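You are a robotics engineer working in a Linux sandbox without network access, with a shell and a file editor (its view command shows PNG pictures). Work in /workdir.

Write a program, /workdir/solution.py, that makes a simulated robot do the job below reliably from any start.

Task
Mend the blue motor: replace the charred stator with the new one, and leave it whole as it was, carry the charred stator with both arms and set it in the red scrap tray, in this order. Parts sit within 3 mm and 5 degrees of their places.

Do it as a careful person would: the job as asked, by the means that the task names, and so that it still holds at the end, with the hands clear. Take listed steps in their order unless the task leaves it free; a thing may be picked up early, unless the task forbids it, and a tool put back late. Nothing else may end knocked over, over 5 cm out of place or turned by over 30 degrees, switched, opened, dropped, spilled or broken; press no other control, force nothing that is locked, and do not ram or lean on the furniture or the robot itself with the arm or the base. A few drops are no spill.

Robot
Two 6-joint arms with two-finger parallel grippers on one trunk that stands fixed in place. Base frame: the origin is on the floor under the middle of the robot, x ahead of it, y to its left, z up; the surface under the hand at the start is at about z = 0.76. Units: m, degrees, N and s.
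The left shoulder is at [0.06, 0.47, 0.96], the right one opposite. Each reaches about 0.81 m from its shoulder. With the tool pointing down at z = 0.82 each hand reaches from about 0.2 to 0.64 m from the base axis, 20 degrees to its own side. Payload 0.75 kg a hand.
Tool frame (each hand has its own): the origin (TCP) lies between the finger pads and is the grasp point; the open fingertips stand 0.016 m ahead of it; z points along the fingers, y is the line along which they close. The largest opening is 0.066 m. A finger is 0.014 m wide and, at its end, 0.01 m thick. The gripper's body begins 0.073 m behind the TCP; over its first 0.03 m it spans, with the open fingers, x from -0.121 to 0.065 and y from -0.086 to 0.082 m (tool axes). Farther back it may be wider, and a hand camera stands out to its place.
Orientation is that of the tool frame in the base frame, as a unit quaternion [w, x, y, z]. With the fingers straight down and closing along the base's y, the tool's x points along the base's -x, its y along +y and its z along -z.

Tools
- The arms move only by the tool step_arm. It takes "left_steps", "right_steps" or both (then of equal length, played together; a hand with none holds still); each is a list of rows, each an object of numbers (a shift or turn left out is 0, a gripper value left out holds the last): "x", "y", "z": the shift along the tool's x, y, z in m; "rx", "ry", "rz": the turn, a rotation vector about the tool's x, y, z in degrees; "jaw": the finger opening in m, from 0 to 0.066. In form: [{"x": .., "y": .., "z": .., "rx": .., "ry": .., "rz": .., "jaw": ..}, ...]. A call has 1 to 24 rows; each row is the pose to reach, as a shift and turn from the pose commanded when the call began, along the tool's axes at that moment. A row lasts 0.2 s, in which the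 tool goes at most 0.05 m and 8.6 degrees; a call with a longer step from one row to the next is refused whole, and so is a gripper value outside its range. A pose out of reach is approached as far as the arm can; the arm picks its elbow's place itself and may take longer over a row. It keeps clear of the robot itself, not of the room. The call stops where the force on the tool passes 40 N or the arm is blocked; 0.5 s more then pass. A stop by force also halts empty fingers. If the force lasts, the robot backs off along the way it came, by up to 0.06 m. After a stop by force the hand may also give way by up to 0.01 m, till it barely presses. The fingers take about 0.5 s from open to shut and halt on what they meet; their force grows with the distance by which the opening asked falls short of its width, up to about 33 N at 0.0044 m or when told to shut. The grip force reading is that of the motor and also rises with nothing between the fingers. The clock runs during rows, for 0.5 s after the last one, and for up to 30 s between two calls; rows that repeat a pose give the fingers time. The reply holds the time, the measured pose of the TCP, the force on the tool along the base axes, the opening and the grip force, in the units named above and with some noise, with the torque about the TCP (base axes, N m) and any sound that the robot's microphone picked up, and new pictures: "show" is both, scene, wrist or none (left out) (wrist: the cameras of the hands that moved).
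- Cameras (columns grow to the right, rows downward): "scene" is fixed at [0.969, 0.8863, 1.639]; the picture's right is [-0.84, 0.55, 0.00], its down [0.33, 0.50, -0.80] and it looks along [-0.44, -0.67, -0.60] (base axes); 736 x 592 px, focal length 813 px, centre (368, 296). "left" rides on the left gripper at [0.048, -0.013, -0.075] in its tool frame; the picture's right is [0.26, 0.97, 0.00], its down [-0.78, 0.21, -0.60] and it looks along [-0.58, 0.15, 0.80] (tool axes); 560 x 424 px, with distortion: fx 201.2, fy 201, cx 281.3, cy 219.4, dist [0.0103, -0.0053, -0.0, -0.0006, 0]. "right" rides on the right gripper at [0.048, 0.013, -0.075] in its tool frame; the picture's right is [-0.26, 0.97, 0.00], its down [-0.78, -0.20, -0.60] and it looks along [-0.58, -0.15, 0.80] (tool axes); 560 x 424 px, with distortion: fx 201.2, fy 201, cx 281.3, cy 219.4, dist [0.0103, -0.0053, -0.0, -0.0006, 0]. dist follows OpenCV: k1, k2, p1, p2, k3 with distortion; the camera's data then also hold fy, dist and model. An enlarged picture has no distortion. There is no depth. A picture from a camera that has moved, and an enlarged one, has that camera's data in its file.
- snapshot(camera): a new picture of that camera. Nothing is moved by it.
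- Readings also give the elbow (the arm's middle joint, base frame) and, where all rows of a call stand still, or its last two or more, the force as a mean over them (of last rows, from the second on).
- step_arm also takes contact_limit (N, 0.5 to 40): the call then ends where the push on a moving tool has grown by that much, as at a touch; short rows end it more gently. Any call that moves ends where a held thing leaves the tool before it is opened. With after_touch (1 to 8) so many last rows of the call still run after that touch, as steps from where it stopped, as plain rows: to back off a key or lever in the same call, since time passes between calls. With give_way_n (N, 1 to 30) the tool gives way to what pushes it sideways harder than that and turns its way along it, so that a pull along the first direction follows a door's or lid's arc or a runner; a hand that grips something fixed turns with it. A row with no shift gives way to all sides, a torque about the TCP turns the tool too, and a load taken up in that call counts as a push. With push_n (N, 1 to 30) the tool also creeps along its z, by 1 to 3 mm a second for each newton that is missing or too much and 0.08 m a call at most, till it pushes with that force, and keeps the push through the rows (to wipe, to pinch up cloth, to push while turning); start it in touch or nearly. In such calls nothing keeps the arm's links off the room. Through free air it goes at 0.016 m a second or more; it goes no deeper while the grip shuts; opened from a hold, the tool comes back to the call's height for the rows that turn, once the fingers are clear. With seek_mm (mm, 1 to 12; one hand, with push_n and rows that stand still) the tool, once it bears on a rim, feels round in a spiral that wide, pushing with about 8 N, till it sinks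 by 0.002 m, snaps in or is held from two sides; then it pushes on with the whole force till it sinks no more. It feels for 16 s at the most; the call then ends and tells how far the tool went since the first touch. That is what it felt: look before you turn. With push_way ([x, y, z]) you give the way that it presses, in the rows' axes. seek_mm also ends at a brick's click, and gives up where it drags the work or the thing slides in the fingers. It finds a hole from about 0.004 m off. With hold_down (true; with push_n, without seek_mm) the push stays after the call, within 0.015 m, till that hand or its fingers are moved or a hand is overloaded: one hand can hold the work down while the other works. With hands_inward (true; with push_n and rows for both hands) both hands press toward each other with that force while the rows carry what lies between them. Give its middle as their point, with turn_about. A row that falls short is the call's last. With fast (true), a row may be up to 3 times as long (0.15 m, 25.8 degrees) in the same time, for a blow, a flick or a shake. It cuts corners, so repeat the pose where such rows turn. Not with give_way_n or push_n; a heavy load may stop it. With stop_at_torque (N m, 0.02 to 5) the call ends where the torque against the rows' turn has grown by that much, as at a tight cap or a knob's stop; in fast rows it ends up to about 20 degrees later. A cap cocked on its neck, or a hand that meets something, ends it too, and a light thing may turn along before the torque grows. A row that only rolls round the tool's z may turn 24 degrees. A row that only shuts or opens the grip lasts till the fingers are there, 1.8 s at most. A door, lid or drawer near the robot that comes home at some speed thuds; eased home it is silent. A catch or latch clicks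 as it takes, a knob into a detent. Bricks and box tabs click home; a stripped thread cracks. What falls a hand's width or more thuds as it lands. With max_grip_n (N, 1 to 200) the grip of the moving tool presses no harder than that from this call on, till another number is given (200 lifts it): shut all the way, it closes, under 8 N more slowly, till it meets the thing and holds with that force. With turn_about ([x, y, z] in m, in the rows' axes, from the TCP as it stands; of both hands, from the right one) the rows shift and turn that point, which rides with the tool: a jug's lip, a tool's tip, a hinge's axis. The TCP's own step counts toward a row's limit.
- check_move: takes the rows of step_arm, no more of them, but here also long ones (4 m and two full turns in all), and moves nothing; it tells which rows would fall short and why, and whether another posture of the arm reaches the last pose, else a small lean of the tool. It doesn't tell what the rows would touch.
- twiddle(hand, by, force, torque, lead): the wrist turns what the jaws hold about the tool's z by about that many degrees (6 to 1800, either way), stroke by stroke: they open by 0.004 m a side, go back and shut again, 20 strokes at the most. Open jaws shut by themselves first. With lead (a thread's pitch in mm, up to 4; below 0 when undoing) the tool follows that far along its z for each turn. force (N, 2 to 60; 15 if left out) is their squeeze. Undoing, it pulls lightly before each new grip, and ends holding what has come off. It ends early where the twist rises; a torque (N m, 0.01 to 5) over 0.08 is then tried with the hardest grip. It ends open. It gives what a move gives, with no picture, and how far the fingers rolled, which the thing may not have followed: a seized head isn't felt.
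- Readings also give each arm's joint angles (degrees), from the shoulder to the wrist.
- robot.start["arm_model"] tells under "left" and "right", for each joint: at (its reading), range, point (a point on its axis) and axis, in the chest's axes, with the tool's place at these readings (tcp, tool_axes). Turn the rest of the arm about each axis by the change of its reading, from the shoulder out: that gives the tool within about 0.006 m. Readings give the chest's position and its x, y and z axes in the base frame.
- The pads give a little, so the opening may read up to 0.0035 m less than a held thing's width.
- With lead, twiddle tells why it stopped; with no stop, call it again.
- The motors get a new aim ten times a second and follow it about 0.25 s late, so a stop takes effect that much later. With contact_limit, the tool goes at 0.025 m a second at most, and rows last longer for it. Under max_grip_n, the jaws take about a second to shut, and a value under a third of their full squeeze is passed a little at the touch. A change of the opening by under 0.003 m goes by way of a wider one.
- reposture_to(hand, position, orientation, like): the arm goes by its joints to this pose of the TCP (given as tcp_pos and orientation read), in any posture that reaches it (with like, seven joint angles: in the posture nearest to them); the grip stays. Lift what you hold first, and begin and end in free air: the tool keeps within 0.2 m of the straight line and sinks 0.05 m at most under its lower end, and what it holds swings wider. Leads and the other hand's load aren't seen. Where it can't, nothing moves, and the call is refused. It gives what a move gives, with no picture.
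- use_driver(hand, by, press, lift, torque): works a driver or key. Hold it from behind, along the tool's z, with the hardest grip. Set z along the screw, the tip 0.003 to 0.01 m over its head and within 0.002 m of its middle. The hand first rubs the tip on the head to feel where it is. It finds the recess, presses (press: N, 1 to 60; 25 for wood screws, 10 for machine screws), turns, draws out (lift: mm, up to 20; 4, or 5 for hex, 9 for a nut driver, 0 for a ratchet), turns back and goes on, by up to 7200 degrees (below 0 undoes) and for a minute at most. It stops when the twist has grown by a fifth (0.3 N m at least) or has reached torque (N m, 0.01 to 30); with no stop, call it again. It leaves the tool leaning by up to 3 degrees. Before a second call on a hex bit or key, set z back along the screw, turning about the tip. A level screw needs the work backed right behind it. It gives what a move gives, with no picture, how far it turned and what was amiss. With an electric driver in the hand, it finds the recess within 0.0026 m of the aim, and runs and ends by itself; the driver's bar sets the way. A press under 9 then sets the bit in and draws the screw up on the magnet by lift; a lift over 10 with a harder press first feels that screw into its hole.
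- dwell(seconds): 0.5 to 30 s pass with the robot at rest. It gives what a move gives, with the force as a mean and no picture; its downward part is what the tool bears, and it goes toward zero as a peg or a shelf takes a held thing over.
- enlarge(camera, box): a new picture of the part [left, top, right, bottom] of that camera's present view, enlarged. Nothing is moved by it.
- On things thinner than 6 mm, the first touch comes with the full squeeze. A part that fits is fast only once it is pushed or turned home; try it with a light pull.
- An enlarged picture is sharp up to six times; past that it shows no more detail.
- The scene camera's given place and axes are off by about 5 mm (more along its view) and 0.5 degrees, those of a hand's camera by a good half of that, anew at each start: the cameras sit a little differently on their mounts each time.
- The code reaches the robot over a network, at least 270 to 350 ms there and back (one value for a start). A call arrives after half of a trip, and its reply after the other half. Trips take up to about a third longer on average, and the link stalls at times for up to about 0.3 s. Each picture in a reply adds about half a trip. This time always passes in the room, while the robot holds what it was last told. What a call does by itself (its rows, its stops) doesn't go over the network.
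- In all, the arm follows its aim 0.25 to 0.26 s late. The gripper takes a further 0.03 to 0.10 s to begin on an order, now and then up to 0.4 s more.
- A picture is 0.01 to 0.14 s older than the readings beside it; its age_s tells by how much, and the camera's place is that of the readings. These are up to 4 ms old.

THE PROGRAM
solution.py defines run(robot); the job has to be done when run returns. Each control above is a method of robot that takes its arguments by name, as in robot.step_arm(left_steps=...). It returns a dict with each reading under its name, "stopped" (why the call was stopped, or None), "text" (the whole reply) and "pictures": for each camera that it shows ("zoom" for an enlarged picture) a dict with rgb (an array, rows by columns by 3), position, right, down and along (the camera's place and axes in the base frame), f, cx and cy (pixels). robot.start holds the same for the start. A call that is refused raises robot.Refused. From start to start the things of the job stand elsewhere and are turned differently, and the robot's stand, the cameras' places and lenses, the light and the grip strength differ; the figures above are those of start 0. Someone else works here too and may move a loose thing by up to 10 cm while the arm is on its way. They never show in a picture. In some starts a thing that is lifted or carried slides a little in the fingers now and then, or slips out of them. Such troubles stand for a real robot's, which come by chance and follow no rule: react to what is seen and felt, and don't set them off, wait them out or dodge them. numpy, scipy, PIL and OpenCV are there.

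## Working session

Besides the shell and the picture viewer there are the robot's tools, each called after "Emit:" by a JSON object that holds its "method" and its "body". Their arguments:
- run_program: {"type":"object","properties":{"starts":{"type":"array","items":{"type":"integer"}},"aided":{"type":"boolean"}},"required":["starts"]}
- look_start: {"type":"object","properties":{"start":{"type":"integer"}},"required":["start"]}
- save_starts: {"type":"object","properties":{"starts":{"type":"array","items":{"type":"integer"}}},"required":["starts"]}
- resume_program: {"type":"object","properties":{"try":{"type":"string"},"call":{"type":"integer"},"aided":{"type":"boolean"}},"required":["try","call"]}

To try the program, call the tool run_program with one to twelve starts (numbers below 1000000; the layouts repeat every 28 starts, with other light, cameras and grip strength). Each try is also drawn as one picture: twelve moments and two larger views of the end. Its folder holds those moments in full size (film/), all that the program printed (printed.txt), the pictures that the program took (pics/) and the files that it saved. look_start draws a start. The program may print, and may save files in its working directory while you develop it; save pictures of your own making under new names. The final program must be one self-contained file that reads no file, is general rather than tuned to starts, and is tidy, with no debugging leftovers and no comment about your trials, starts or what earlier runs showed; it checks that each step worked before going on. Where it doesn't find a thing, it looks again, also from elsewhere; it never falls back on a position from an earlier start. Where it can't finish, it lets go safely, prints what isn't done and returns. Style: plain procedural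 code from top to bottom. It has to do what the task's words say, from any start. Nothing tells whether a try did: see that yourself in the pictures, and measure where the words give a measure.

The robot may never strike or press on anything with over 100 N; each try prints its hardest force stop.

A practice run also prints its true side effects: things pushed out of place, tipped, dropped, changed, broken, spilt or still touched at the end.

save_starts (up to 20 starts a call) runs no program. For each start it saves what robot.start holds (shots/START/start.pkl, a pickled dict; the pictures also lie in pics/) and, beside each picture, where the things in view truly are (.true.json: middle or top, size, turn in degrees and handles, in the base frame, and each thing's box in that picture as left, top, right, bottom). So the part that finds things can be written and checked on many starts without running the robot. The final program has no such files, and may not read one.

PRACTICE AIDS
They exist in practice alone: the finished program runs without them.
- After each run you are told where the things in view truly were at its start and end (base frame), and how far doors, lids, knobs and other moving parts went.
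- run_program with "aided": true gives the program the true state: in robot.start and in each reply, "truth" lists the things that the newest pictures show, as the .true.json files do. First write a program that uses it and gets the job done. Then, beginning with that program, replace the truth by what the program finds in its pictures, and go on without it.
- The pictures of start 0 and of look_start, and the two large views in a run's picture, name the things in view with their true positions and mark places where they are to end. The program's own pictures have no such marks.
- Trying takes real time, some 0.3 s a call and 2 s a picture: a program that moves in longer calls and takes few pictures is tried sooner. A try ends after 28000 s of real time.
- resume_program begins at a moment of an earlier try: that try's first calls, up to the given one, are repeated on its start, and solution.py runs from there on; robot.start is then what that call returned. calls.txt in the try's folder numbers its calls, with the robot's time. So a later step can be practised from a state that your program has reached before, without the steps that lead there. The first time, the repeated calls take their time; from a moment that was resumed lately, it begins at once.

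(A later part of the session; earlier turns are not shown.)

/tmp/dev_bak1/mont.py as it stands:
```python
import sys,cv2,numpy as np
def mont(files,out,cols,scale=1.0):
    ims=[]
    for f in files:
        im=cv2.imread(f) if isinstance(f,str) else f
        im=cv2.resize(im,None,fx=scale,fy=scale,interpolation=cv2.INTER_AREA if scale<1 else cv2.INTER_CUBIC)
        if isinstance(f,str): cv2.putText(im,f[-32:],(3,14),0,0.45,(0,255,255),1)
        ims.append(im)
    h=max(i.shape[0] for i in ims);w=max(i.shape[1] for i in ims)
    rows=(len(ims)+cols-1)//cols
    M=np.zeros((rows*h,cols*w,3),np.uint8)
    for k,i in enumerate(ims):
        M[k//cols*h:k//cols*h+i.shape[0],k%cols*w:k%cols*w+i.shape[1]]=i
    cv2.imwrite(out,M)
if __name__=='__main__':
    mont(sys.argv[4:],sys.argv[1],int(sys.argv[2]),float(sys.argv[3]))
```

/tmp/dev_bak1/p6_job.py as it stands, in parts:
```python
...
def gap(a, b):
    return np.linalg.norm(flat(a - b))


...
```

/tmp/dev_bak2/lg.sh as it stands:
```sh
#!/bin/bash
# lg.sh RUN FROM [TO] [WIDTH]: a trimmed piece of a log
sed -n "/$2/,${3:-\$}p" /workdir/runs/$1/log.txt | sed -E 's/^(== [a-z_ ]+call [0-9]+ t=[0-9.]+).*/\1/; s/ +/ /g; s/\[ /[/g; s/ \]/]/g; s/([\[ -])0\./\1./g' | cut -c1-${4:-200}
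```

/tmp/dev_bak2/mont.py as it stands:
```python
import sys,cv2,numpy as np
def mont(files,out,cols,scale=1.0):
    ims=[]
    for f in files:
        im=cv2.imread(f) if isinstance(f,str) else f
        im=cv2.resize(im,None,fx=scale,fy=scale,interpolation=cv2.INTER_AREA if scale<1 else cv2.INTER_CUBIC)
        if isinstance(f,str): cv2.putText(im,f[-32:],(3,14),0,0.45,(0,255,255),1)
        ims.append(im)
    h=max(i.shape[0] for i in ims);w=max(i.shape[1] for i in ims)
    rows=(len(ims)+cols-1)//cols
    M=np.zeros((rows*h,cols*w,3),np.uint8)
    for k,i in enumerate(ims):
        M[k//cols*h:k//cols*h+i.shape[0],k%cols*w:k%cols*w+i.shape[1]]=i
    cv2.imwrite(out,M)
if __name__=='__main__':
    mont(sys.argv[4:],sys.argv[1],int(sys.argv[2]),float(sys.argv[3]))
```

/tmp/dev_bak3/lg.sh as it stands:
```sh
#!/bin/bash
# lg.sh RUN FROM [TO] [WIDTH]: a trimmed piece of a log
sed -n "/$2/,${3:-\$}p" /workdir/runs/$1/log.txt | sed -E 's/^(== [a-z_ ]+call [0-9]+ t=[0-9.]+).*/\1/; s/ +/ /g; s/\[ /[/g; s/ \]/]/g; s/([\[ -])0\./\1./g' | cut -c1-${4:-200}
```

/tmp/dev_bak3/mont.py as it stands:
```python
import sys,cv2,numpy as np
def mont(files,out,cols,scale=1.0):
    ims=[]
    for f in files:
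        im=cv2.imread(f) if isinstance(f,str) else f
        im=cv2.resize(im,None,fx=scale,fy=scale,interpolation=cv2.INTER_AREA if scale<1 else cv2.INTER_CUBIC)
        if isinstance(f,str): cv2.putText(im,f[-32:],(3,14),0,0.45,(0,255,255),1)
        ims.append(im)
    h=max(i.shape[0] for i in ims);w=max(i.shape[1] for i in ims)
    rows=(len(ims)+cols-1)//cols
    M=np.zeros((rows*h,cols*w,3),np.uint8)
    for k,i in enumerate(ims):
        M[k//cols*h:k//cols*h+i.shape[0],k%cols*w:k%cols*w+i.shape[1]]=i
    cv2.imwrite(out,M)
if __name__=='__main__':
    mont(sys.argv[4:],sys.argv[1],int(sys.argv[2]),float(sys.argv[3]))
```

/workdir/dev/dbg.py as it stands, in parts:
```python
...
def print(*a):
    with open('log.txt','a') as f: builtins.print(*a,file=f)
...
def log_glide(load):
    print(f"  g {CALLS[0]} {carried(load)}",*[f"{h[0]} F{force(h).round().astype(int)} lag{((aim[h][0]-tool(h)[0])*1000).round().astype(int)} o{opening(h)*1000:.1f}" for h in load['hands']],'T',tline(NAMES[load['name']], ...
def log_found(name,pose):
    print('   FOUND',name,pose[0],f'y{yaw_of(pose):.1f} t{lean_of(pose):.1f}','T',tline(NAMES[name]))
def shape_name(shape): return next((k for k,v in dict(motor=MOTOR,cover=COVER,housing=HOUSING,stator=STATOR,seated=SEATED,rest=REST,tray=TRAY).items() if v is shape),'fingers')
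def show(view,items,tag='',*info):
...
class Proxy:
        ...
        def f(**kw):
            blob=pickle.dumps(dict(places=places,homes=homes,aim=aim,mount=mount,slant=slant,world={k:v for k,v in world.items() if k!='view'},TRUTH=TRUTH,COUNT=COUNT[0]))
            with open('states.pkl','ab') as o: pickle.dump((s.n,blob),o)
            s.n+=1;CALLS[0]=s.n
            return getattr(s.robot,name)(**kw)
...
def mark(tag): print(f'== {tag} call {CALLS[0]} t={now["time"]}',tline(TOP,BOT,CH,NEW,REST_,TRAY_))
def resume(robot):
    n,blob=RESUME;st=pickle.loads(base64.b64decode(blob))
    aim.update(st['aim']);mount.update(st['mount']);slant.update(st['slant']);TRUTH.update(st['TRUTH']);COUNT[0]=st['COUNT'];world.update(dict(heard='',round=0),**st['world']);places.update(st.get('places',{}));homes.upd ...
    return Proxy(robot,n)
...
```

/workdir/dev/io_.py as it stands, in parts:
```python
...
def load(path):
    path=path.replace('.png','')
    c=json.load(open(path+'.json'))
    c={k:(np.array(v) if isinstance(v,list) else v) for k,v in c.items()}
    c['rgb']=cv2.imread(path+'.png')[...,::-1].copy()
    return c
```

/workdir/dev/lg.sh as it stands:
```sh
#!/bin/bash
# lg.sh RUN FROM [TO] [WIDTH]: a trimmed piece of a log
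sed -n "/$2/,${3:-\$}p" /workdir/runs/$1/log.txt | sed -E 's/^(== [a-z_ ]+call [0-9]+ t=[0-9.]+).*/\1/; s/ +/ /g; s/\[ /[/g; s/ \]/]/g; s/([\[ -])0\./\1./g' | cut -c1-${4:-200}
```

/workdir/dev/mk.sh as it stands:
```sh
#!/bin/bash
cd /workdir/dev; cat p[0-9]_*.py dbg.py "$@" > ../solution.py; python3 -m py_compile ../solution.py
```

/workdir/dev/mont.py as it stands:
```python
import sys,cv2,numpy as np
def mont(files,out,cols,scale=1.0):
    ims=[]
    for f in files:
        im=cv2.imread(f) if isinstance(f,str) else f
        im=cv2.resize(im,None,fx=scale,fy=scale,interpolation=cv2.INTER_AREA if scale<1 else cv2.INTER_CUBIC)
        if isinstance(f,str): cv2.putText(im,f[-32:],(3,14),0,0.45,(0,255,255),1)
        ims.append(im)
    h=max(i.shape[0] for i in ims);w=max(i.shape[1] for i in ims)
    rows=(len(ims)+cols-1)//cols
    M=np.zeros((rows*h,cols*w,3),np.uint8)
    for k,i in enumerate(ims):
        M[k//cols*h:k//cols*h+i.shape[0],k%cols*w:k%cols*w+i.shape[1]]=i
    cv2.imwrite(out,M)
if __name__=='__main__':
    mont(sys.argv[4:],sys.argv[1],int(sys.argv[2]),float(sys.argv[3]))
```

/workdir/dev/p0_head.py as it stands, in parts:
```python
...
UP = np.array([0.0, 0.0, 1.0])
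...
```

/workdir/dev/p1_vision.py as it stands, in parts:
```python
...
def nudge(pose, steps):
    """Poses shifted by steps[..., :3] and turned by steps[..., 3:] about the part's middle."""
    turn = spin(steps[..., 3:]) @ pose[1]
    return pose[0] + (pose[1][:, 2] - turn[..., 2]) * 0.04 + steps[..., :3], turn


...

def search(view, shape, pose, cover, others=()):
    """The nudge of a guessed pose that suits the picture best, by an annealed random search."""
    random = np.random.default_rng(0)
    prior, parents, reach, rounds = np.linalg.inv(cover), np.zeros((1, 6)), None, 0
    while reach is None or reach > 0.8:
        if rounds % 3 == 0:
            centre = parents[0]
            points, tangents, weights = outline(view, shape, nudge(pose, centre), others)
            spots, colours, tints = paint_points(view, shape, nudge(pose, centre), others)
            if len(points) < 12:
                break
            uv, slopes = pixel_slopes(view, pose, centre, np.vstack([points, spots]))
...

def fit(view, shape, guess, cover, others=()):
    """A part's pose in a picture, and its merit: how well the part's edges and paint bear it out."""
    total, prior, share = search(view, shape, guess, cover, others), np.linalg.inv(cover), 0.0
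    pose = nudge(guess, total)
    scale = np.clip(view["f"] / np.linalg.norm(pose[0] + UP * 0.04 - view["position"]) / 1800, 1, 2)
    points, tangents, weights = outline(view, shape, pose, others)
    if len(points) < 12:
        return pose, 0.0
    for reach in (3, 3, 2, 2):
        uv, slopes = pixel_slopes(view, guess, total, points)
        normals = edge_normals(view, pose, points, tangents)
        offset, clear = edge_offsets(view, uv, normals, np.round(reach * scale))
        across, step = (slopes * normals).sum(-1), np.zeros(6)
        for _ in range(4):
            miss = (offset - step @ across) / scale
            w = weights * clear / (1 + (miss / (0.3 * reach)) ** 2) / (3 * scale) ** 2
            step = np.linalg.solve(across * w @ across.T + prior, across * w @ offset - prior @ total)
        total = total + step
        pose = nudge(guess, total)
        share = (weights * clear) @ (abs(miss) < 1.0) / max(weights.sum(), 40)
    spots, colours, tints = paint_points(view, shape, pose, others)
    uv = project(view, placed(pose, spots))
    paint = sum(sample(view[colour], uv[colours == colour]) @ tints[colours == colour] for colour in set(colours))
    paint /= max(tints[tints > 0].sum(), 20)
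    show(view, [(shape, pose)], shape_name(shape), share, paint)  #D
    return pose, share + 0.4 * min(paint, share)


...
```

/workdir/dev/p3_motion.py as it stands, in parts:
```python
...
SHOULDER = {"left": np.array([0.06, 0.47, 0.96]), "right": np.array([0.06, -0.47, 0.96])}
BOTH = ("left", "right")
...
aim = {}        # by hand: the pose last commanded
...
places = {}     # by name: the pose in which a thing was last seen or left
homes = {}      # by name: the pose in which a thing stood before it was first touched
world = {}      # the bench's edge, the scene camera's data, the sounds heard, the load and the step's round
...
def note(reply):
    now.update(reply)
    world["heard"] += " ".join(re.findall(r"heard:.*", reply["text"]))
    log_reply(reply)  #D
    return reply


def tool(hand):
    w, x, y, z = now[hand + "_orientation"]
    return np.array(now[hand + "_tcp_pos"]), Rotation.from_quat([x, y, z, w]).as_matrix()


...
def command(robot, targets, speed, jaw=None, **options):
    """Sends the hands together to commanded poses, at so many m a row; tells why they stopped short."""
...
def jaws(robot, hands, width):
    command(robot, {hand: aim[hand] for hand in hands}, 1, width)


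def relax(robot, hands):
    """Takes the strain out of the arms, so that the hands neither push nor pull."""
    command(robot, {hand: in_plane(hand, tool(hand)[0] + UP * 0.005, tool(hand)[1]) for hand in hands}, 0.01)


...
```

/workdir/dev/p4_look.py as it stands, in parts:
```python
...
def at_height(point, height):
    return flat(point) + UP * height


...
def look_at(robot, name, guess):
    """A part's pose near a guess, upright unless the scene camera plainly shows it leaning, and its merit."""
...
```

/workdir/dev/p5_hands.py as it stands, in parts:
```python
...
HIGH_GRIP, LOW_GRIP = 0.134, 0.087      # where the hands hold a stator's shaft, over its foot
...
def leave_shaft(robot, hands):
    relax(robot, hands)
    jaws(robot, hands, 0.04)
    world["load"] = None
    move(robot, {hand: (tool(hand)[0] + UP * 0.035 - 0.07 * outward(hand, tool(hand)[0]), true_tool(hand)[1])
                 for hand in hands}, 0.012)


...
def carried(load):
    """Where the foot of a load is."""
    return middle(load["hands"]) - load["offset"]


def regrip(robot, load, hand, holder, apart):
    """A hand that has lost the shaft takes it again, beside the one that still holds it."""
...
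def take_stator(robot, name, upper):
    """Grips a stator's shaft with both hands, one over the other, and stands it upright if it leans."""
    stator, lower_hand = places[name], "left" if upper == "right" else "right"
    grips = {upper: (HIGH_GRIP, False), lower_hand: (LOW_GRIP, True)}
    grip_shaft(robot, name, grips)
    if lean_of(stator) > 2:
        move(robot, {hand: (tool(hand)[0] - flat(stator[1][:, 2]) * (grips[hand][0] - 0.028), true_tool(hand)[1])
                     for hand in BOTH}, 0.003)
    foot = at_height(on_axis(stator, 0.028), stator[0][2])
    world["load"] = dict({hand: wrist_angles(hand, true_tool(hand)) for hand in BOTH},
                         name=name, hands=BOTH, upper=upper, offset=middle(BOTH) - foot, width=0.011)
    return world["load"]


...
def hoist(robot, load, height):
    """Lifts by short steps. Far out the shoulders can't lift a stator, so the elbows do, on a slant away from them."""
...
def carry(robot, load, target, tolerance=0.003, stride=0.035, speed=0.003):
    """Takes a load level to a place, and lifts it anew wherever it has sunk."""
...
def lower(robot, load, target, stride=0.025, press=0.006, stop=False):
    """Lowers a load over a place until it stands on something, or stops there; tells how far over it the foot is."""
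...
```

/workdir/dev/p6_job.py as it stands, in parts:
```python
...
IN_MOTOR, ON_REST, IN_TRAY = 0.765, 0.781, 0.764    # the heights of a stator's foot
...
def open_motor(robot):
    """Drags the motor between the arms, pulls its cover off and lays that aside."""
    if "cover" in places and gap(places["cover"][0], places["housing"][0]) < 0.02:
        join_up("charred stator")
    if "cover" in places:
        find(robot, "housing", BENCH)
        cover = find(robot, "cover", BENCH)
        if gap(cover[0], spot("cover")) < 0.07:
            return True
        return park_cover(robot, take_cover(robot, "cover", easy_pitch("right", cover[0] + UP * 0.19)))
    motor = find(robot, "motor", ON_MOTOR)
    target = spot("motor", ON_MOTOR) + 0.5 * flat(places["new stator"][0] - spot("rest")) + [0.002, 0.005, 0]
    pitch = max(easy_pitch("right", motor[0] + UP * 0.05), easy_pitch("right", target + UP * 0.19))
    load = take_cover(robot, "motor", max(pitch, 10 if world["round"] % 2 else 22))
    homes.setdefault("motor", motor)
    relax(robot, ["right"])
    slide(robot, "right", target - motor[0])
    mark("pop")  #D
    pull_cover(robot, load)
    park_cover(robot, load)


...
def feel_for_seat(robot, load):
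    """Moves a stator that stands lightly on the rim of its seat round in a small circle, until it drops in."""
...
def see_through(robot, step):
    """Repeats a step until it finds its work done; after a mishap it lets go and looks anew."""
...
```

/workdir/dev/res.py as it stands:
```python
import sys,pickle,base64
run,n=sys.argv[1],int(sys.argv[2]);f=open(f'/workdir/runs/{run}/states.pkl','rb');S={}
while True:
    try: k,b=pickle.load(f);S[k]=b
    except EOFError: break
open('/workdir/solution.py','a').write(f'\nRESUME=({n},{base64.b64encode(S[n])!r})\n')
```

```bash
cd /workdir; python3 - <<'E'
def sub(f,a,b):
    s=open(f).read(); assert s.count(a)==1,(f,a,s.count(a)); open(f,'w').write(s.replace(a,b))
v='dev/p1_vision.py'
sub(v,'''def search(view, shape, pose, cover, others=()):''','''def search(view, shape, pose, cover, others, random):''')
sub(v,'''    random = np.random.default_rng(0)
''','')
sub(v,'''def fit(view, shape, guess, cover, others=()):
    """A part's pose in a picture, and its merit: how well the part's edges and paint bear it out."""
    total, prior, share = search(view, shape, guess, cover, others), np.linalg.inv(cover), 0.0
    pose = nudge(guess, total)
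''','''def polish(view, shape, guess, cover, others, total):
    """Draws a nudged pose onto the picture's edges; tells it and its merit: how well edges and paint bear it out."""
    pose, prior, share = nudge(guess, total), np.linalg.inv(cover), 0.0
''')
sub(v,'''    paint /= max(tints[tints > 0].sum(), 20)
    show(view, [(shape, pose)], shape_name(shape), share, paint)  #D
    return pose, share + 0.4 * min(paint, share)
''','''    return pose, share + 0.4 * min(paint / max(tints[tints > 0].sum(), 20), share)


def fit(view, shape, guess, cover, others=()):
    """A part's pose in a picture and its merit; the best of three searches where the first is doubtful."""
    fits, random = [], np.random.default_rng(0)
    while not fits or len(fits) < 3 and 0.35 < max(merit for _, merit in fits) < 1:
        fits.append(polish(view, shape, guess, cover, others, search(view, shape, guess, cover, others, random)))
    show(view, [(shape, max(fits, key=lambda found: found[1])[0])], shape_name(shape), *[m for _, m in fits])  #D
    return max(fits, key=lambda found: found[1])
''')
h='dev/p5_hands.py'
sub(h,'''    stator, lower_hand = places[name], "left" if upper == "right" else "right"
    grips = {upper: (HIGH_GRIP, False), lower_hand: (LOW_GRIP, True)}
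''','''    stator = places[name]
    if gap(stator[0], SHOULDER[upper]) > 0.765:
        upper = min(BOTH, key=lambda hand: gap(stator[0], SHOULDER[hand]))
    grips = {upper: (HIGH_GRIP, False), "left" if upper == "right" else "right": (LOW_GRIP, True)}
''')
j='dev/p6_job.py'
sub(j,'''    homes.setdefault("motor", motor)
    relax(robot, ["right"])
''','''    relax(robot, ["right"])
    gripped, merit = look_at(robot, "motor", motor)
    motor = gripped if merit > 0.62 else motor
    log_found("motor", motor)  #D
    homes.setdefault("motor", motor)
''')
E
cat > dev/e19.py <<'E'
def fake_slip(robot,load):
    h=load['upper'];o=[x for x in BOTH if x!=h][0];before={x:tool(x)[0] for x in BOTH}
    jaws(robot,[h],0.03);command(robot,{h:(aim[h][0]+UP*0.005,aim[h][1])},0.01);jaws(robot,[h],0)
    command(robot,{x:tool(x) for x in BOTH},0.03);note(robot.dwell(seconds=1.0));log_glide(load)
    regrip(robot,load,h,o,before[h]-before[o]);log_glide(load)
def run(robot):
    robot=resume(robot);load=world['load'];seat=at_height(places['housing'][0],IN_MOTOR);start=carried(load)
    hoist(robot,load,0.824);carry(robot,load,at_height(seat,0.824));mark('over')
    carry(robot,load,at_height(start,0.824));lower(robot,load,start);mark('back')
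    hoist(robot,load,0.824);carry(robot,load,at_height(0.4*start+0.6*seat,0.824));mark('mid')
    fake_slip(robot,load)
    carry(robot,load,at_height(seat,0.824));mark('over')
    for _ in range(2):
        if lower(robot, load, seat, 0.012, -0.011) < 0.0035 or not feel_for_seat(robot, load): break
    lower(robot, load, carried(load) - UP * 0.002, press=0.002)
    leave_shaft(robot, BOTH)
    for step in (put_in_new,turn_new): see_through(robot,step)
    mark('end')
E
dev/mk.sh e19.py; python3 dev/res.py 039_start44 187
```

```text
(no output)
```

Emit:
{"method": "resume_program", "body": {"try": "039_start44", "call": 187, "aided": true}}

```text
start 44: the program crashed; ended at 389 s after 44 calls; force stops 3, the hardest at 40 N; side effects: mf new is still touched; picture: runs/040_start44/film.png
truly, at the start (base frame, m): blue fan bottom cover middle [0.585, -0.268, 0.778], turned -109.0 degrees; new stator middle [0.571, -0.017, 0.853], turned -76.0 degrees; blue fan top cover middle [0.585, -0.268, 0.818], turned -109.0 degrees; charred stator middle [0.585, -0.268, 0.837], turned -109.0 degrees; scrap top [0.616, 0.275, 0.764], turned -92.0 degrees; stator rest middle [0.571, -0.017, 0.775], turned -76.0 degrees; red scrap tray middle [0.616, 0.275, 0.777], turned -92.0 degrees
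truly, at the end (base frame, m): blue fan bottom cover middle [0.524, -0.122, 0.778], turned -111.0 degrees; new stator middle [0.508, -0.087, 0.867], turned -83.0 degrees; blue fan rotor ring middle [0.524, -0.122, 0.793], turned -111.0 degrees; blue fan top cover middle [0.604, -0.355, 0.782], turned -114.0 degrees; charred stator middle [0.512, 0.112, 0.832], turned -95.0 degrees; scrap top [0.615, 0.298, 0.764], turned -93.0 degrees; stator rest middle [0.65, 0.014, 0.775], turned -74.0 degrees; tare key middle [0.804, -0.142, 0.781], slid to -0.0 (shut 0.0, open 0.002); wire brush middle [0.785, 0.17, 0.78], turned 87.0 degrees; red scrap tray middle [0.615, 0.298, 0.777], turned -93.0 degrees; wire scale middle [0.894, -0.175, 0.777], turned 70.0 degrees; paint brush middle [0.85, 0.13, 0.768], turned 98.0 degrees; fan canopy middle [0.935, -0.067, 0.785], turned 90.0 degrees; grey fan top cover middle [0.858, -0.378, 0.833], turned 130.0 degrees
truly, parts that move: tare key slides from 0 (shut) to 2 (open) mm: -0 at the start, -0 to -0 on the way, -0 at the end; turn counter turns from 0 (shut) to 360 (open) degrees: 0 at the start, 0 to 0 on the way, 0 at the end
Traceback (most recent call last):
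  File "solution.py", line 1472, in run
    carry(robot,load,at_height(start,0.824));lower(robot,load,start);mark('back')
    ~~~~~^^^^^^^^^^^^^^^^^^^^^^^^^^^^^^^^^^^
  File "solution.py", line 1000, in carry
    glide(robot, load, flat(miss) * min(1, stride / distance) + UP * np.clip(miss[2], -0.004, 0.003), speed)
    ~~~~~^^^^^^^^^^^^^^^^^^^^^^^^^^^^^^^^^^^^^^^^^^^^^^^^^^^^^^^^^^^^^^^^^^^^^^^^^^^^^^^^^^^^^^^^^^^^^^^^^^^
  File "solution.py", line 944, in glide
    regrip(robot, load, hand, holders[0], before[hand] - before[holders[0]])
    ~~~~~~^^^^^^^^^^^^^^^^^^^^^^^^^^^^^^^^^^^^^^^^^^^^^^^^^^^^^^^^^^^^^^^^^^
  File "solution.py", line 923, in regrip
    settle(robot, {hand: wrist_pose(hand, tool(holder)[0] + apart, load[hand])}, 0.003, 0.008, 0.04)
    ~~~~~~^^^^^^^^^^^^^^^^^^^^^^^^^^^^^^^^^^^^^^^^^^^^^^^^^^^^^^^^^^^^^^^^^^^^^^^^^^^^^^^^^^^^^^^^^^
  File "solution.py", line 589, in settle
    require(miss < tolerance + 0.007, "a hand doesn't get to its place")
    ~~~~~~~^^^^^^^^^^^^^^^^^^^^^^^^^^^^^^^^^^^^^^^^^^^^^^^^^^^^^^^^^^^^^
  File "solution.py", line 462, in require
    raise RuntimeError(trouble)
RuntimeError: a hand doesn't get to its place
```

```bash
cd /workdir; dev/lg.sh 040_start44 "g " "" 230 | sed -E 's/ \| bott \[[^]]*\] y-?[0-9]+/ b/; s/T new //' | head -60
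```

```text
 g 188 [.6406 .013 .7815] l F[-14 11 -7] lag[6 -3 35] o14.4 r F[8 4 -5] lag[-4 13 35] o14.3 [.649 .015 .7815] y-74 t1 b t0
 g 189 [.6427 .0111 .7886] l F[-10 7 -7] lag[7 -4 41] o14.4 r F[14 10 -7] lag[-3 11 41] o14.3 [.651 .014 .7885] y-74 t0 b t0
 g 190 [.6467 .0066 .7955] l F[-18 14 -10] lag[7 -3 41] o14.4 r F[8 4 -6] lag[-4 12 41] o14.3 [.655 .009 .7955] y-74 t1 b t0
 g 191 [.6495 .0049 .8018] l F[-19 14 -8] lag[7 -3 42] o14.4 r F[3 0 -5] lag[-4 13 42] o14.3 [.658 .007 .8015] y-75 t1 b t0
 g 192 [.652 .0035 .8079] l F[-12 9 -9] lag[6 -3 42] o14.4 r F[3 1 -6] lag[-4 12 42] o14.3 [.661 .006 .8075] y-75 t0 b t0
 g 193 [.6548 .0006 .8142] l F[-18 15 -10] lag[6 -3 42] o14.5 r F[3 0 -4] lag[-4 13 42] o14.3 [.663 .002 .8135] y-75 t0 b t0
 g 194 [.6578 -.0004 .8203] l F[-20 16 -10] lag[5 -3 42] o14.4 r F[6 4 -6] lag[-5 12 42] o14.3 [.666 .002 .8195] y-75 t0 b t0
 g 195 [.6599 -.0029 .8255] l F[-18 14 -10] lag[4 -2 42] o14.4 r F[5 2 -6] lag[-5 13 42] o14.3 [.668 -.001 .8255] y-76 t0 b t0
 STOP 324.8 stopped in row 12 (right hand): the force on the tool passed its limit at 40 N (the readings are from after the stop); the commanded pose is now the measured one
 g 196 [.6333 -.0255 .7931] l F[-11 9 -4] lag[0 0 0] o14.4 r F[-6 -4 1] lag[0 0 0] o14.3 [.64 -.023 .7905] y-76 t1 b t0
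 g 197 [.6342 -.0271 .7976] l F[-13 10 -8] lag[3 -1 18] o14.4 r F[11 9 -6] lag[2 -1 18] o14.3 [.641 -.024 .7945] y-77 t0 b t0
 g 198 [.637 -.0309 .8136] l F[-14 11 -10] lag[4 0 24] o14.4 r F[4 3 -7] lag[3 0 23] o14.3 [.645 -.028 .8105] y-77 t1 b t0
 g 199 [.645 -.0361 .8289] l F[-10 8 -8] lag[2 1 18] o14.4 r F[3 2 -4] lag[0 2 15] o14.3 [.653 -.034 .8275] y-78 t1 b t0
 STOP 332.8 stopped in row 8 (left hand): the force on the tool passed its limit at 40 N (the readings are from after the stop); the commanded pose is now the measured one
 g 200 [.631 -.0454 .7936] l F[-8 8 -2] lag[0 0 0] o14.5 r F[-6 -4 -1] lag[0 0 0] o14.3 [.636 -.044 .7905] y-78 t4 b t0
 g 201 [.6317 -.0474 .7978] l F[-2 1 -7] lag[4 0 18] o14.5 r F[11 8 -8] lag[1 -1 18] o14.3 [.638 -.045 .7945] y-79 t1 b t0
 g 202 [.6347 -.0508 .8195] l F[-4 4 -6] lag[5 0 15] o14.4 r F[9 7 -8] lag[1 0 21] o14.3 [.643 -.049 .8135] y-80 t1 b t0
 STOP 339.4 stopped in row 8 (left hand): the force on the tool passed its limit at 40 N (the readings are from after the stop); the commanded pose is now the measured one
 g 203 [.621 -.0669 .7956] l F[3 -2 7] lag[0 0 0] o14.5 r F[-1 0 -2] lag[0 0 0] o14.3 [.628 -.065 .7935] y-81 t1 b t1
 TEXT 341.3 left hand out of reach, approached as far as the arm can: row 5 (row 5: joint 2 at its end (1 is at the shoulder); short by .005 m and .0 degrees)
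 g 204 [.6207 -.0672 .8016] l F[-2 2 3] lag[2 -2 3] o14.4 r F[11 8 -8] lag[3 -2 18] o14.3 [.627 -.066 .7935] y-81 t1 b t0
 TEXT 342.6 left hand out of reach, approached as far as the arm can: row 2 (row 2: the arm is stretched; short by .005 m and .0 degrees)
 g 205 [.6199 -.0669 .7965] l F[-2 3 -1] lag[5 -4 16] o14.4 r F[6 4 -10] lag[5 -3 25] o14.3 [.627 -.066 .7935] y-81 t1 b t0
 TEXT 344.5 left hand out of reach, approached as far as the arm can: row 5 (row 5: joint 2 at its end (1 is at the shoulder); short by .005 m and .0 degrees)
 g 206 [.6203 -.0677 .7994] l F[-1 1 -3] lag[7 -5 28] o14.4 r F[14 11 -16] lag[7 -4 40] o14.3 [.629 -.066 .7965] y-81 t1 b t0
 TEXT 346.1 left hand out of reach, approached as far as the arm can: row 3 (row 3: joint 2 at its end (1 is at the shoulder); short by .005 m and .0 degrees)
 g 207 [.6207 -.0681 .8027] l F[-1 1 -5] lag[9 -6 32] o14.4 r F[11 8 -17] lag[10 -7 47] o14.3 [.629 -.067 .7995] y-81 t1 b t0
 TEXT 347.4 left hand out of reach, approached as far as the arm can: row 2 (row 2: joint 2 at its end (1 is at the shoulder); short by .005 m and .0 degrees)
 g 208 [.6209 -.0681 .8037] l F[0 0 -5] lag[11 -7 34] o14.4 r F[10 10 -19] lag[13 -9 52] o14.3 [.63 -.067 .8005] y-82 t1 b t0
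 TEXT 348.7 left hand out of reach, approached as far as the arm can: row 2 (row 2: joint 2 at its end (1 is at the shoulder); short by .004 m and .0 degrees)
 g 209 [.622 -.0681 .8072] l F[-1 0 -4] lag[12 -9 32] o14.4 r F[7 7 -17] lag[15 -12 52] o14.3 [.631 -.067 .8045] y-82 t1 b t0
 TEXT 350.1 left hand out of reach, approached as far as the arm can: row 2 (row 2: joint 2 at its end (1 is at the shoulder); short by .005 m and .0 degrees)
 g 210 [.6242 -.0644 .838] l F[7 -5 7] lag[11 -13 -7] o14.5 r F[1 5 -12] lag[17 -20 35] o14.4 [.633 -.062 .8255] y-81 t2 b t0
 g 211 [.5977 -.0812 .8455] l F[19 -18 10] lag[7 -16 -9] o14.4 r F[5 8 -7] lag[15 -21 14] o14.4 [.605 -.08 .8415] y-81 t0 b t0
 g 212 [.5714 -.1029 .8423] l F[16 -20 10] lag[3 -13 -10] o14.4 r F[5 8 -8] lag[12 -17 14] o14.7 [.578 -.102 .8385] y-84 t0 b t0
 g 213 [.5453 -.1243 .8406] l F[15 -18 10] lag[-2 -8 -12] o14.4 r F[6 7 -6] lag[7 -12 12] o14.7 [.552 -.123 .8365] y-86 t1 b t0
 g 214 [.5322 -.1346 .8401] l F[12 -20 10] lag[-8 0 -16] o14.4 r F[8 6 -6] lag[1 -4 8] o14.7 [.539 -.133 .8355] y-87 t1 b t0
 g 215 [.5315 -.1342 .8394] l F[10 -17 9] lag[-14 7 -19] o14.4 r F[4 2 -6] lag[-5 4 5] o14.7 [.537 -.133 .8355] y-87 t1 b t0
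 g 216 [.5312 -.1343 .8393] l F[10 -17 10] lag[-20 15 -23] o14.4 r F[7 2 -3] lag[-10 12 1] o14.7 [.537 -.133 .8355] y-87 t1 b t0
 g 217 [.5308 -.1345 .8394] l F[10 -17 11] lag[-25 23 -27] o14.4 r F[2 -3 0] lag[-15 19 -3] o14.7 [.536 -.133 .8355] y-87 t2 b t0
 g 218 [.5307 -.1343 .8389] l F[10 -14 10] lag[-30 30 -31] o14.4 r F[4 -7 2] lag[-20 27 -7] o14.7 [.536 -.132 .8345] y-87 t2 b t0
 g 219 [.5312 -.1334 .8378] l F[9 -14 9] lag[-35 37 -34] o14.4 r F[1 -9 3] lag[-25 34 -9] o14.7 [.537 -.132 .8335] y-88 t1 b t0
 g 220 [.5312 -.1314 .8358] l F[8 -13 11] lag[-42 43 -37] o14.5 r F[2 -8 3] lag[-29 38 -10] o14.7 [.536 -.129 .8305] y-88 t2 b t0
 g 221 [.531 -.1304 .8349] l F[8 -12 9] lag[-47 47 -41] o14.3 r F[7 -7 3] lag[-34 41 -12] o14.7 [.535 -.127 .8285] y-88 t2 b t0
 g 222 [.5292 -.1293 .8334] l F[8 -13 9] lag[-52 52 -45] o14.3 r F[9 -7 4] lag[-36 42 -13] o15.1 [.532 -.124 .8255] y-87 t4 b t0
 g 223 [.5287 -.1284 .8324] l F[7 -13 7] lag[-55 54 -49] o14.3 r F[8 -7 6] lag[-38 43 -16] o15.5 [.53 -.122 .8245] y-87 t5 b t0
== over call 223 t=376.7
 STOP 379.2 stopped in row 9 (left hand): the held thing left the tool; the commanded pose is now the measured one
 g 224 [.5264 -.1019 .8199] l F[20 -22 11] lag[0 0 0] o0.2 r F[3 2 0] lag[0 0 0] o14.3 [.512 -.08 .7945] y-83 t1 b t0
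 TEXT 384.8 left hand out of reach, approached as far as the arm can: row 1 (row 1: joint 2 at its end (1 is at the shoulder); short by .006 m and 1.0 degrees)
 TEXT 385.8 left hand out of reach, approached as far as the arm can: row 1 (row 1: joint 2, 3 at its end (1 is at the shoulder); short by .007 m and .0 degrees)
 TEXT 386.9 left hand out of reach, approached as far as the arm can: row 1 (row 1: joint 2, 3 at its end (1 is at the shoulder); short by .007 m and 1.0 degrees)
 TEXT 388.0 left hand out of reach, approached as far as the arm can: row 1 (row 1: joint 2, 3 at its end (1 is at the shoulder); short by .007 m and 1.0 degrees)
 TEXT 389.1 left hand out of reach, approached as far as the arm can: row 1 (row 1: joint 2, 3 at its end (1 is at the shoulder); short by .007 m and 1.0 degrees)
```

```bash
cd /workdir; cat dev/tab.py | head -30; python3 dev/tab.py 2>&1 | head -40 | cut -c1-200
```

```text
import json,pickle,numpy as np
for s in range(40):
    T={}
    for c in ('scene','left','right'):
        for t in json.load(open(f'shots/{s}/pics/000_{c}.true.json'))['things']: T[t['name']]=t
    st=pickle.load(open(f'shots/{s}/start.pkl','rb'))
    def f(n):
        t=T.get(n)
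        if not t: return '-'
        return f"{t['centre']} {t['size']} y{t['yaw']}"
    print(s,'TOP',f('blue fan top cover'),'BOT',f('blue fan bottom cover'),'\n   CH',f('charred stator'),'NEW',f('new stator'),'\n   REST',f('stator rest'),'TRAY',f('red scrap tray'))
    print('   cam',st['pictures']['scene']['position'],st['pictures']['scene']['f'],st['left_tcp_pos'],st['right_tcp_pos'],[ (n,T[n].get('centre')) for n in T if n not in ('blue fan top cover','blue fan bottom cover','charred stator','new stator','stator rest','red scrap tray','scrap','grey fan stator','grey fan bottom cover')])
0 TOP [0.511, -0.281, 0.818] [0.196, 0.196, 0.044] y-90.0 BOT [0.511, -0.281, 0.778] [0.196, 0.196, 0.036] y-90.0 
   CH [0.511, -0.281, 0.837] [0.135, 0.135, 0.145] y-90.0 NEW [0.509, 0.032, 0.853] [0.135, 0.135, 0.145] y-55.0 
   REST [0.509, 0.032, 0.775] [0.1, 0.1, 0.03] y-55.0 TRAY [0.544, 0.28, 0.777] [0.2, 0.19, 0.035] y-85.0
   cam [0.969  0.8863 1.639 ] 813.3 [0.3505, 0.031, 1.0131] [0.385, -0.3295, 1.0338] [('grey fan top cover', [0.758, -0.378, 0.833]), ('wire brush', [0.685, 0.17, 0.78]), ('tare key', [0.704, -0.142, 
1 TOP [0.521, -0.183, 0.818] [0.196, 0.196, 0.044] y-88.0 BOT [0.521, -0.183, 0.778] [0.196, 0.196, 0.036] y-88.0 
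   CH [0.521, -0.183, 0.837] [0.135, 0.135, 0.145] y-88.0 NEW [0.529, 0.028, 0.853] [0.135, 0.135, 0.145] y-81.0 
   REST [0.529, 0.028, 0.775] [0.1, 0.1, 0.03] y-81.0 TRAY [0.508, 0.23, 0.777] [0.2, 0.19, 0.035] y-91.0
   cam [1.2564 0.5608 1.6094] 813.3 [0.3444, 0.0739, 0.9814] [0.3551, -0.2868, 1.0247] [('wire brush', [0.685, 0.17, 0.78]), ('tare key', [0.704, -0.142, 0.781])]
2 TOP [0.478, -0.226, 0.818] [0.196, 0.196, 0.044] y-97.0 BOT [0.478, -0.226, 0.778] [0.196, 0.196, 0.036] y-97.0 
   CH [0.478, -0.226, 0.837] [0.135, 0.135, 0.145] y-97.0 NEW [0.502, 0.013, 0.853] [0.135, 0.135, 0.145] y-82.0 
   REST [0.502, 0.013, 0.775] [0.1, 0.1, 0.03] y-82.0 TRAY [0.528, 0.29, 0.777] [0.2, 0.19, 0.035] y-88.0
   cam [0.803  0.3624 1.6508] 693.7 [0.3439, 0.0776, 1.0338] [0.4255, -0.3, 1.0053] [('grey fan top cover', [0.758, -0.378, 0.833]), ('tare key', [0.704, -0.142, 0.781]), ('notebook', [0.79, -0.341, 0
3 TOP [0.486, -0.246, 0.818] [0.196, 0.196, 0.044] y-73.0 BOT [0.486, -0.246, 0.778] [0.196, 0.196, 0.036] y-73.0 
   CH [0.486, -0.246, 0.837] [0.135, 0.135, 0.145] y-73.0 NEW [0.515, -0.018, 0.853] [0.135, 0.135, 0.145] y-97.0 
   REST [0.515, -0.018, 0.775] [0.1, 0.1, 0.03] y-97.0 TRAY -
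   cam [0.8557 0.5456 1.5358] 714.8 [0.2852, 0.0408, 1.0613] [0.3601, -0.3145, 1.0604] []
4 TOP [0.502, -0.203, 0.818] [0.196, 0.196, 0.044] y-94.0 BOT [0.502, -0.203, 0.778] [0.196, 0.196, 0.036] y-94.0 
   CH [0.502, -0.203, 0.837] [0.135, 0.135, 0.145] y-94.0 NEW [0.524, 0.006, 0.853] [0.135, 0.135, 0.145] y-78.0 
   REST [0.524, 0.006, 0.775] [0.1, 0.1, 0.03] y-78.0 TRAY [0.528, 0.239, 0.777] [0.2, 0.19, 0.035] y-78.0
   cam [0.919  0.4375 1.5082] 722.9 [0.3475, 0.0565, 1.0333] [0.2981, -0.1899, 1.1095] [('wire brush', [0.685, 0.17, 0.78])]
5 TOP [0.517, -0.2, 0.818] [0.196, 0.196, 0.044] y-95.0 BOT [0.517, -0.2, 0.778] [0.196, 0.196, 0.036] y-95.0 
   CH [0.517, -0.2, 0.837] [0.135, 0.135, 0.145] y-95.0 NEW [0.549, 0.01, 0.853] [0.135, 0.135, 0.145] y-93.0 
   REST [0.549, 0.01, 0.775] [0.1, 0.1, 0.03] y-93.0 TRAY [0.58, 0.22, 0.777] [0.2, 0.19, 0.035] y-95.0
   cam [ 1.24   -0.6366  1.5274] 555.6 [0.3444, 0.0736, 1.0142] [0.2705, -0.7665, 1.0686] [('black cone', [0.51, -0.88, 0.778]), ('cone holder', [0.54, -0.88, 0.768]), ('sample former set', [0.59, -0.
6 TOP [0.508, -0.211, 0.818] [0.196, 0.196, 0.044] y-95.0 BOT [0.508, -0.211, 0.778] [0.196, 0.196, 0.036] y-95.0 
   CH [0.508, -0.211, 0.837] [0.135, 0.135, 0.145] y-95.0 NEW [0.51, 0.016, 0.853] [0.135, 0.135, 0.145] y-128.0 
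   REST [0.51, 0.016, 0.775] [0.1, 0.1, 0.03] y-128.0 TRAY [0.547, 0.282, 0.777] [0.2, 0.19, 0.035] y-91.0
   cam [ 0.7682 -0.6203  1.4078] 612.4 [0.3456, 0.0663, 0.9815] [0.4125, -0.2552, 1.0147] [('tare key', [0.704, -0.142, 0.781]), ('grey fan top cover', [0.758, -0.378, 0.833]), ('wire brush', [0.685, 
7 TOP [0.49, -0.181, 0.818] [0.196, 0.196, 0.044] y-71.0 BOT [0.49, -0.181, 0.778] [0.196, 0.196, 0.036] y-71.0 
   CH [0.49, -0.181, 0.837] [0.135, 0.135, 0.145] y-71.0 NEW [0.526, 0.032, 0.853] [0.135, 0.135, 0.145] y-88.0 
   REST [0.526, 0.032, 0.775] [0.1, 0.1, 0.03] y-88.0 TRAY [0.52, 0.256, 0.777] [0.2, 0.19, 0.035] y-95.0
   cam [0.964  0.4966 1.4242] 751.1 [0.3381, 0.1009, 1.0087] [0.3132, -0.1634, 1.0723] [('wire brush', [0.685, 0.17, 0.78])]
8 TOP [0.558, -0.193, 0.818] [0.196, 0.196, 0.044] y-92.0 BOT [0.558, -0.193, 0.778] [0.196, 0.196, 0.036] y-92.0 
   CH [0.558, -0.193, 0.837] [0.135, 0.135, 0.145] y-92.0 NEW [0.571, -0.003, 0.853] [0.135, 0.135, 0.145] y-91.0 
   REST [0.571, -0.003, 0.775] [0.1, 0.1, 0.03] y-91.0 TRAY [0.581, 0.195, 0.777] [0.2, 0.19, 0.035] y-82.0
   cam [0.9852 0.4716 1.4084] 792.5 [0.3366, 0.1036, 1.0165] [0.362, -0.2078, 1.0403] []
9 TOP [0.534, -0.256, 0.818] [0.196, 0.196, 0.044] y-98.0 BOT [0.534, -0.256, 0.778] [0.196, 0.196, 0.036] y-98.0 
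   CH [0.534, -0.256, 0.837] [0.135, 0.135, 0.145] y-98.0 NEW [0.578, -0.057, 0.853] [0.135, 0.135, 0.145] y-91.0 
   REST [0.578, -0.057, 0.775] [0.1, 0.1, 0.03] y-91.0 TRAY [0.589, 0.173, 0.777] [0.2, 0.19, 0.035] y-92.0
   cam [ 1.2085 -0.0776  1.3642] 777.1 [0.3446, 0.0724, 0.981] [0.3376, -0.2468, 1.1086] [('wire brush', [0.735, 0.07, 0.78])]
```

```bash
cd /workdir; python3 - <<'E'
import json,numpy as np
E={s:0.438 for s in (5,8,9,10,14,15,17,19,20,21,23)};E[16]=0.488
for s in range(28):
    T={}
    for k in (s,s+28):
      for c in ('scene','left','right'):
        try:
            for t in json.load(open(f'shots/{k}/pics/000_{c}.true.json'))['things']: T[t['name']]=t
        except FileNotFoundError: pass
    e=E.get(s,0.388);f=lambda n:(f"{T[n]['centre'][0]-e:.3f} {T[n]['centre'][1]:+.3f} y{T[n]['yaw']:.0f}" if n in T else '-')
    print(s,e,'M',f('blue fan top cover'),'| R',f('new stator'),'| T',f('red scrap tray'))
E
python3 dev/mont.py dev/m1.png 2 0.85 shots/9/pics/000_scene.png shots/16/pics/000_scene.png shots/5/pics/000_scene.png shots/19/pics/000_scene.png
```

```text
0 0.388 M 0.123 -0.281 y-90 | R 0.121 +0.032 y-55 | T 0.156 +0.280 y-85
1 0.388 M 0.133 -0.183 y-88 | R 0.141 +0.028 y-81 | T 0.120 +0.230 y-91
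2 0.388 M 0.090 -0.226 y-97 | R 0.114 +0.013 y-82 | T 0.140 +0.290 y-88
3 0.388 M 0.098 -0.246 y-73 | R 0.127 -0.017 y-97 | T 0.131 +0.297 y-97
4 0.388 M 0.114 -0.203 y-94 | R 0.136 +0.006 y-78 | T 0.140 +0.239 y-78
5 0.438 M 0.079 -0.200 y-95 | R 0.111 +0.011 y-93 | T 0.142 +0.221 y-95
6 0.388 M 0.120 -0.211 y-95 | R 0.122 +0.016 y-128 | T 0.159 +0.282 y-91
7 0.388 M 0.102 -0.181 y-71 | R 0.138 +0.032 y-88 | T 0.132 +0.256 y-95
8 0.438 M 0.120 -0.193 y-92 | R 0.133 -0.003 y-91 | T 0.143 +0.195 y-82
9 0.438 M 0.096 -0.257 y-98 | R 0.139 -0.058 y-91 | T 0.151 +0.173 y-92
10 0.438 M 0.113 -0.234 y-95 | R 0.092 +0.024 y-94 | T 0.154 +0.274 y-88
11 0.388 M 0.121 -0.346 y-91 | R 0.136 -0.048 y-117 | T 0.122 +0.207 y-87
12 0.388 M 0.109 -0.227 y-87 | R 0.118 +0.002 y-98 | T 0.127 +0.277 y-82
13 0.388 M 0.114 -0.195 y-98 | R 0.160 +0.026 y-96 | T 0.160 +0.297 y-90
14 0.438 M 0.128 -0.216 y-90 | R 0.098 +0.012 y-92 | T 0.126 +0.222 y-90
15 0.438 M 0.111 -0.240 y-98 | R 0.130 -0.021 y-106 | T 0.152 +0.228 y-95
16 0.488 M 0.097 -0.268 y-109 | R 0.083 -0.017 y-76 | T 0.128 +0.275 y-92
17 0.438 M 0.122 -0.219 y-89 | R 0.120 -0.013 y-81 | T -
18 0.388 M 0.084 -0.220 y-77 | R 0.169 -0.005 y-78 | T 0.139 +0.293 y-105
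19 0.438 M 0.122 -0.246 y-93 | R 0.083 -0.017 y-75 | T 0.137 +0.210 y-99
20 0.438 M 0.124 -0.218 y-88 | R 0.093 -0.028 y-84 | T 0.132 +0.224 y-91
21 0.438 M 0.123 -0.223 y-89 | R 0.119 -0.002 y-98 | T -
22 0.388 M 0.123 -0.199 y-94 | R 0.120 +0.046 y-112 | T -
23 0.438 M 0.099 -0.216 y-91 | R 0.147 +0.000 y-89 | T 0.114 +0.241 y-91
24 0.388 M 0.115 -0.196 y-97 | R 0.123 +0.019 y-111 | T 0.122 +0.254 y-94
25 0.388 M 0.113 -0.182 y-81 | R 0.141 +0.039 y-78 | T 0.152 +0.283 y-98
26 0.388 M 0.121 -0.202 y-95 | R 0.140 +0.018 y-56 | T 0.150 +0.263 y-85
27 0.388 M 0.109 -0.254 y-94 | R 0.075 -0.056 y-88 | T 0.142 +0.188 y-102
```

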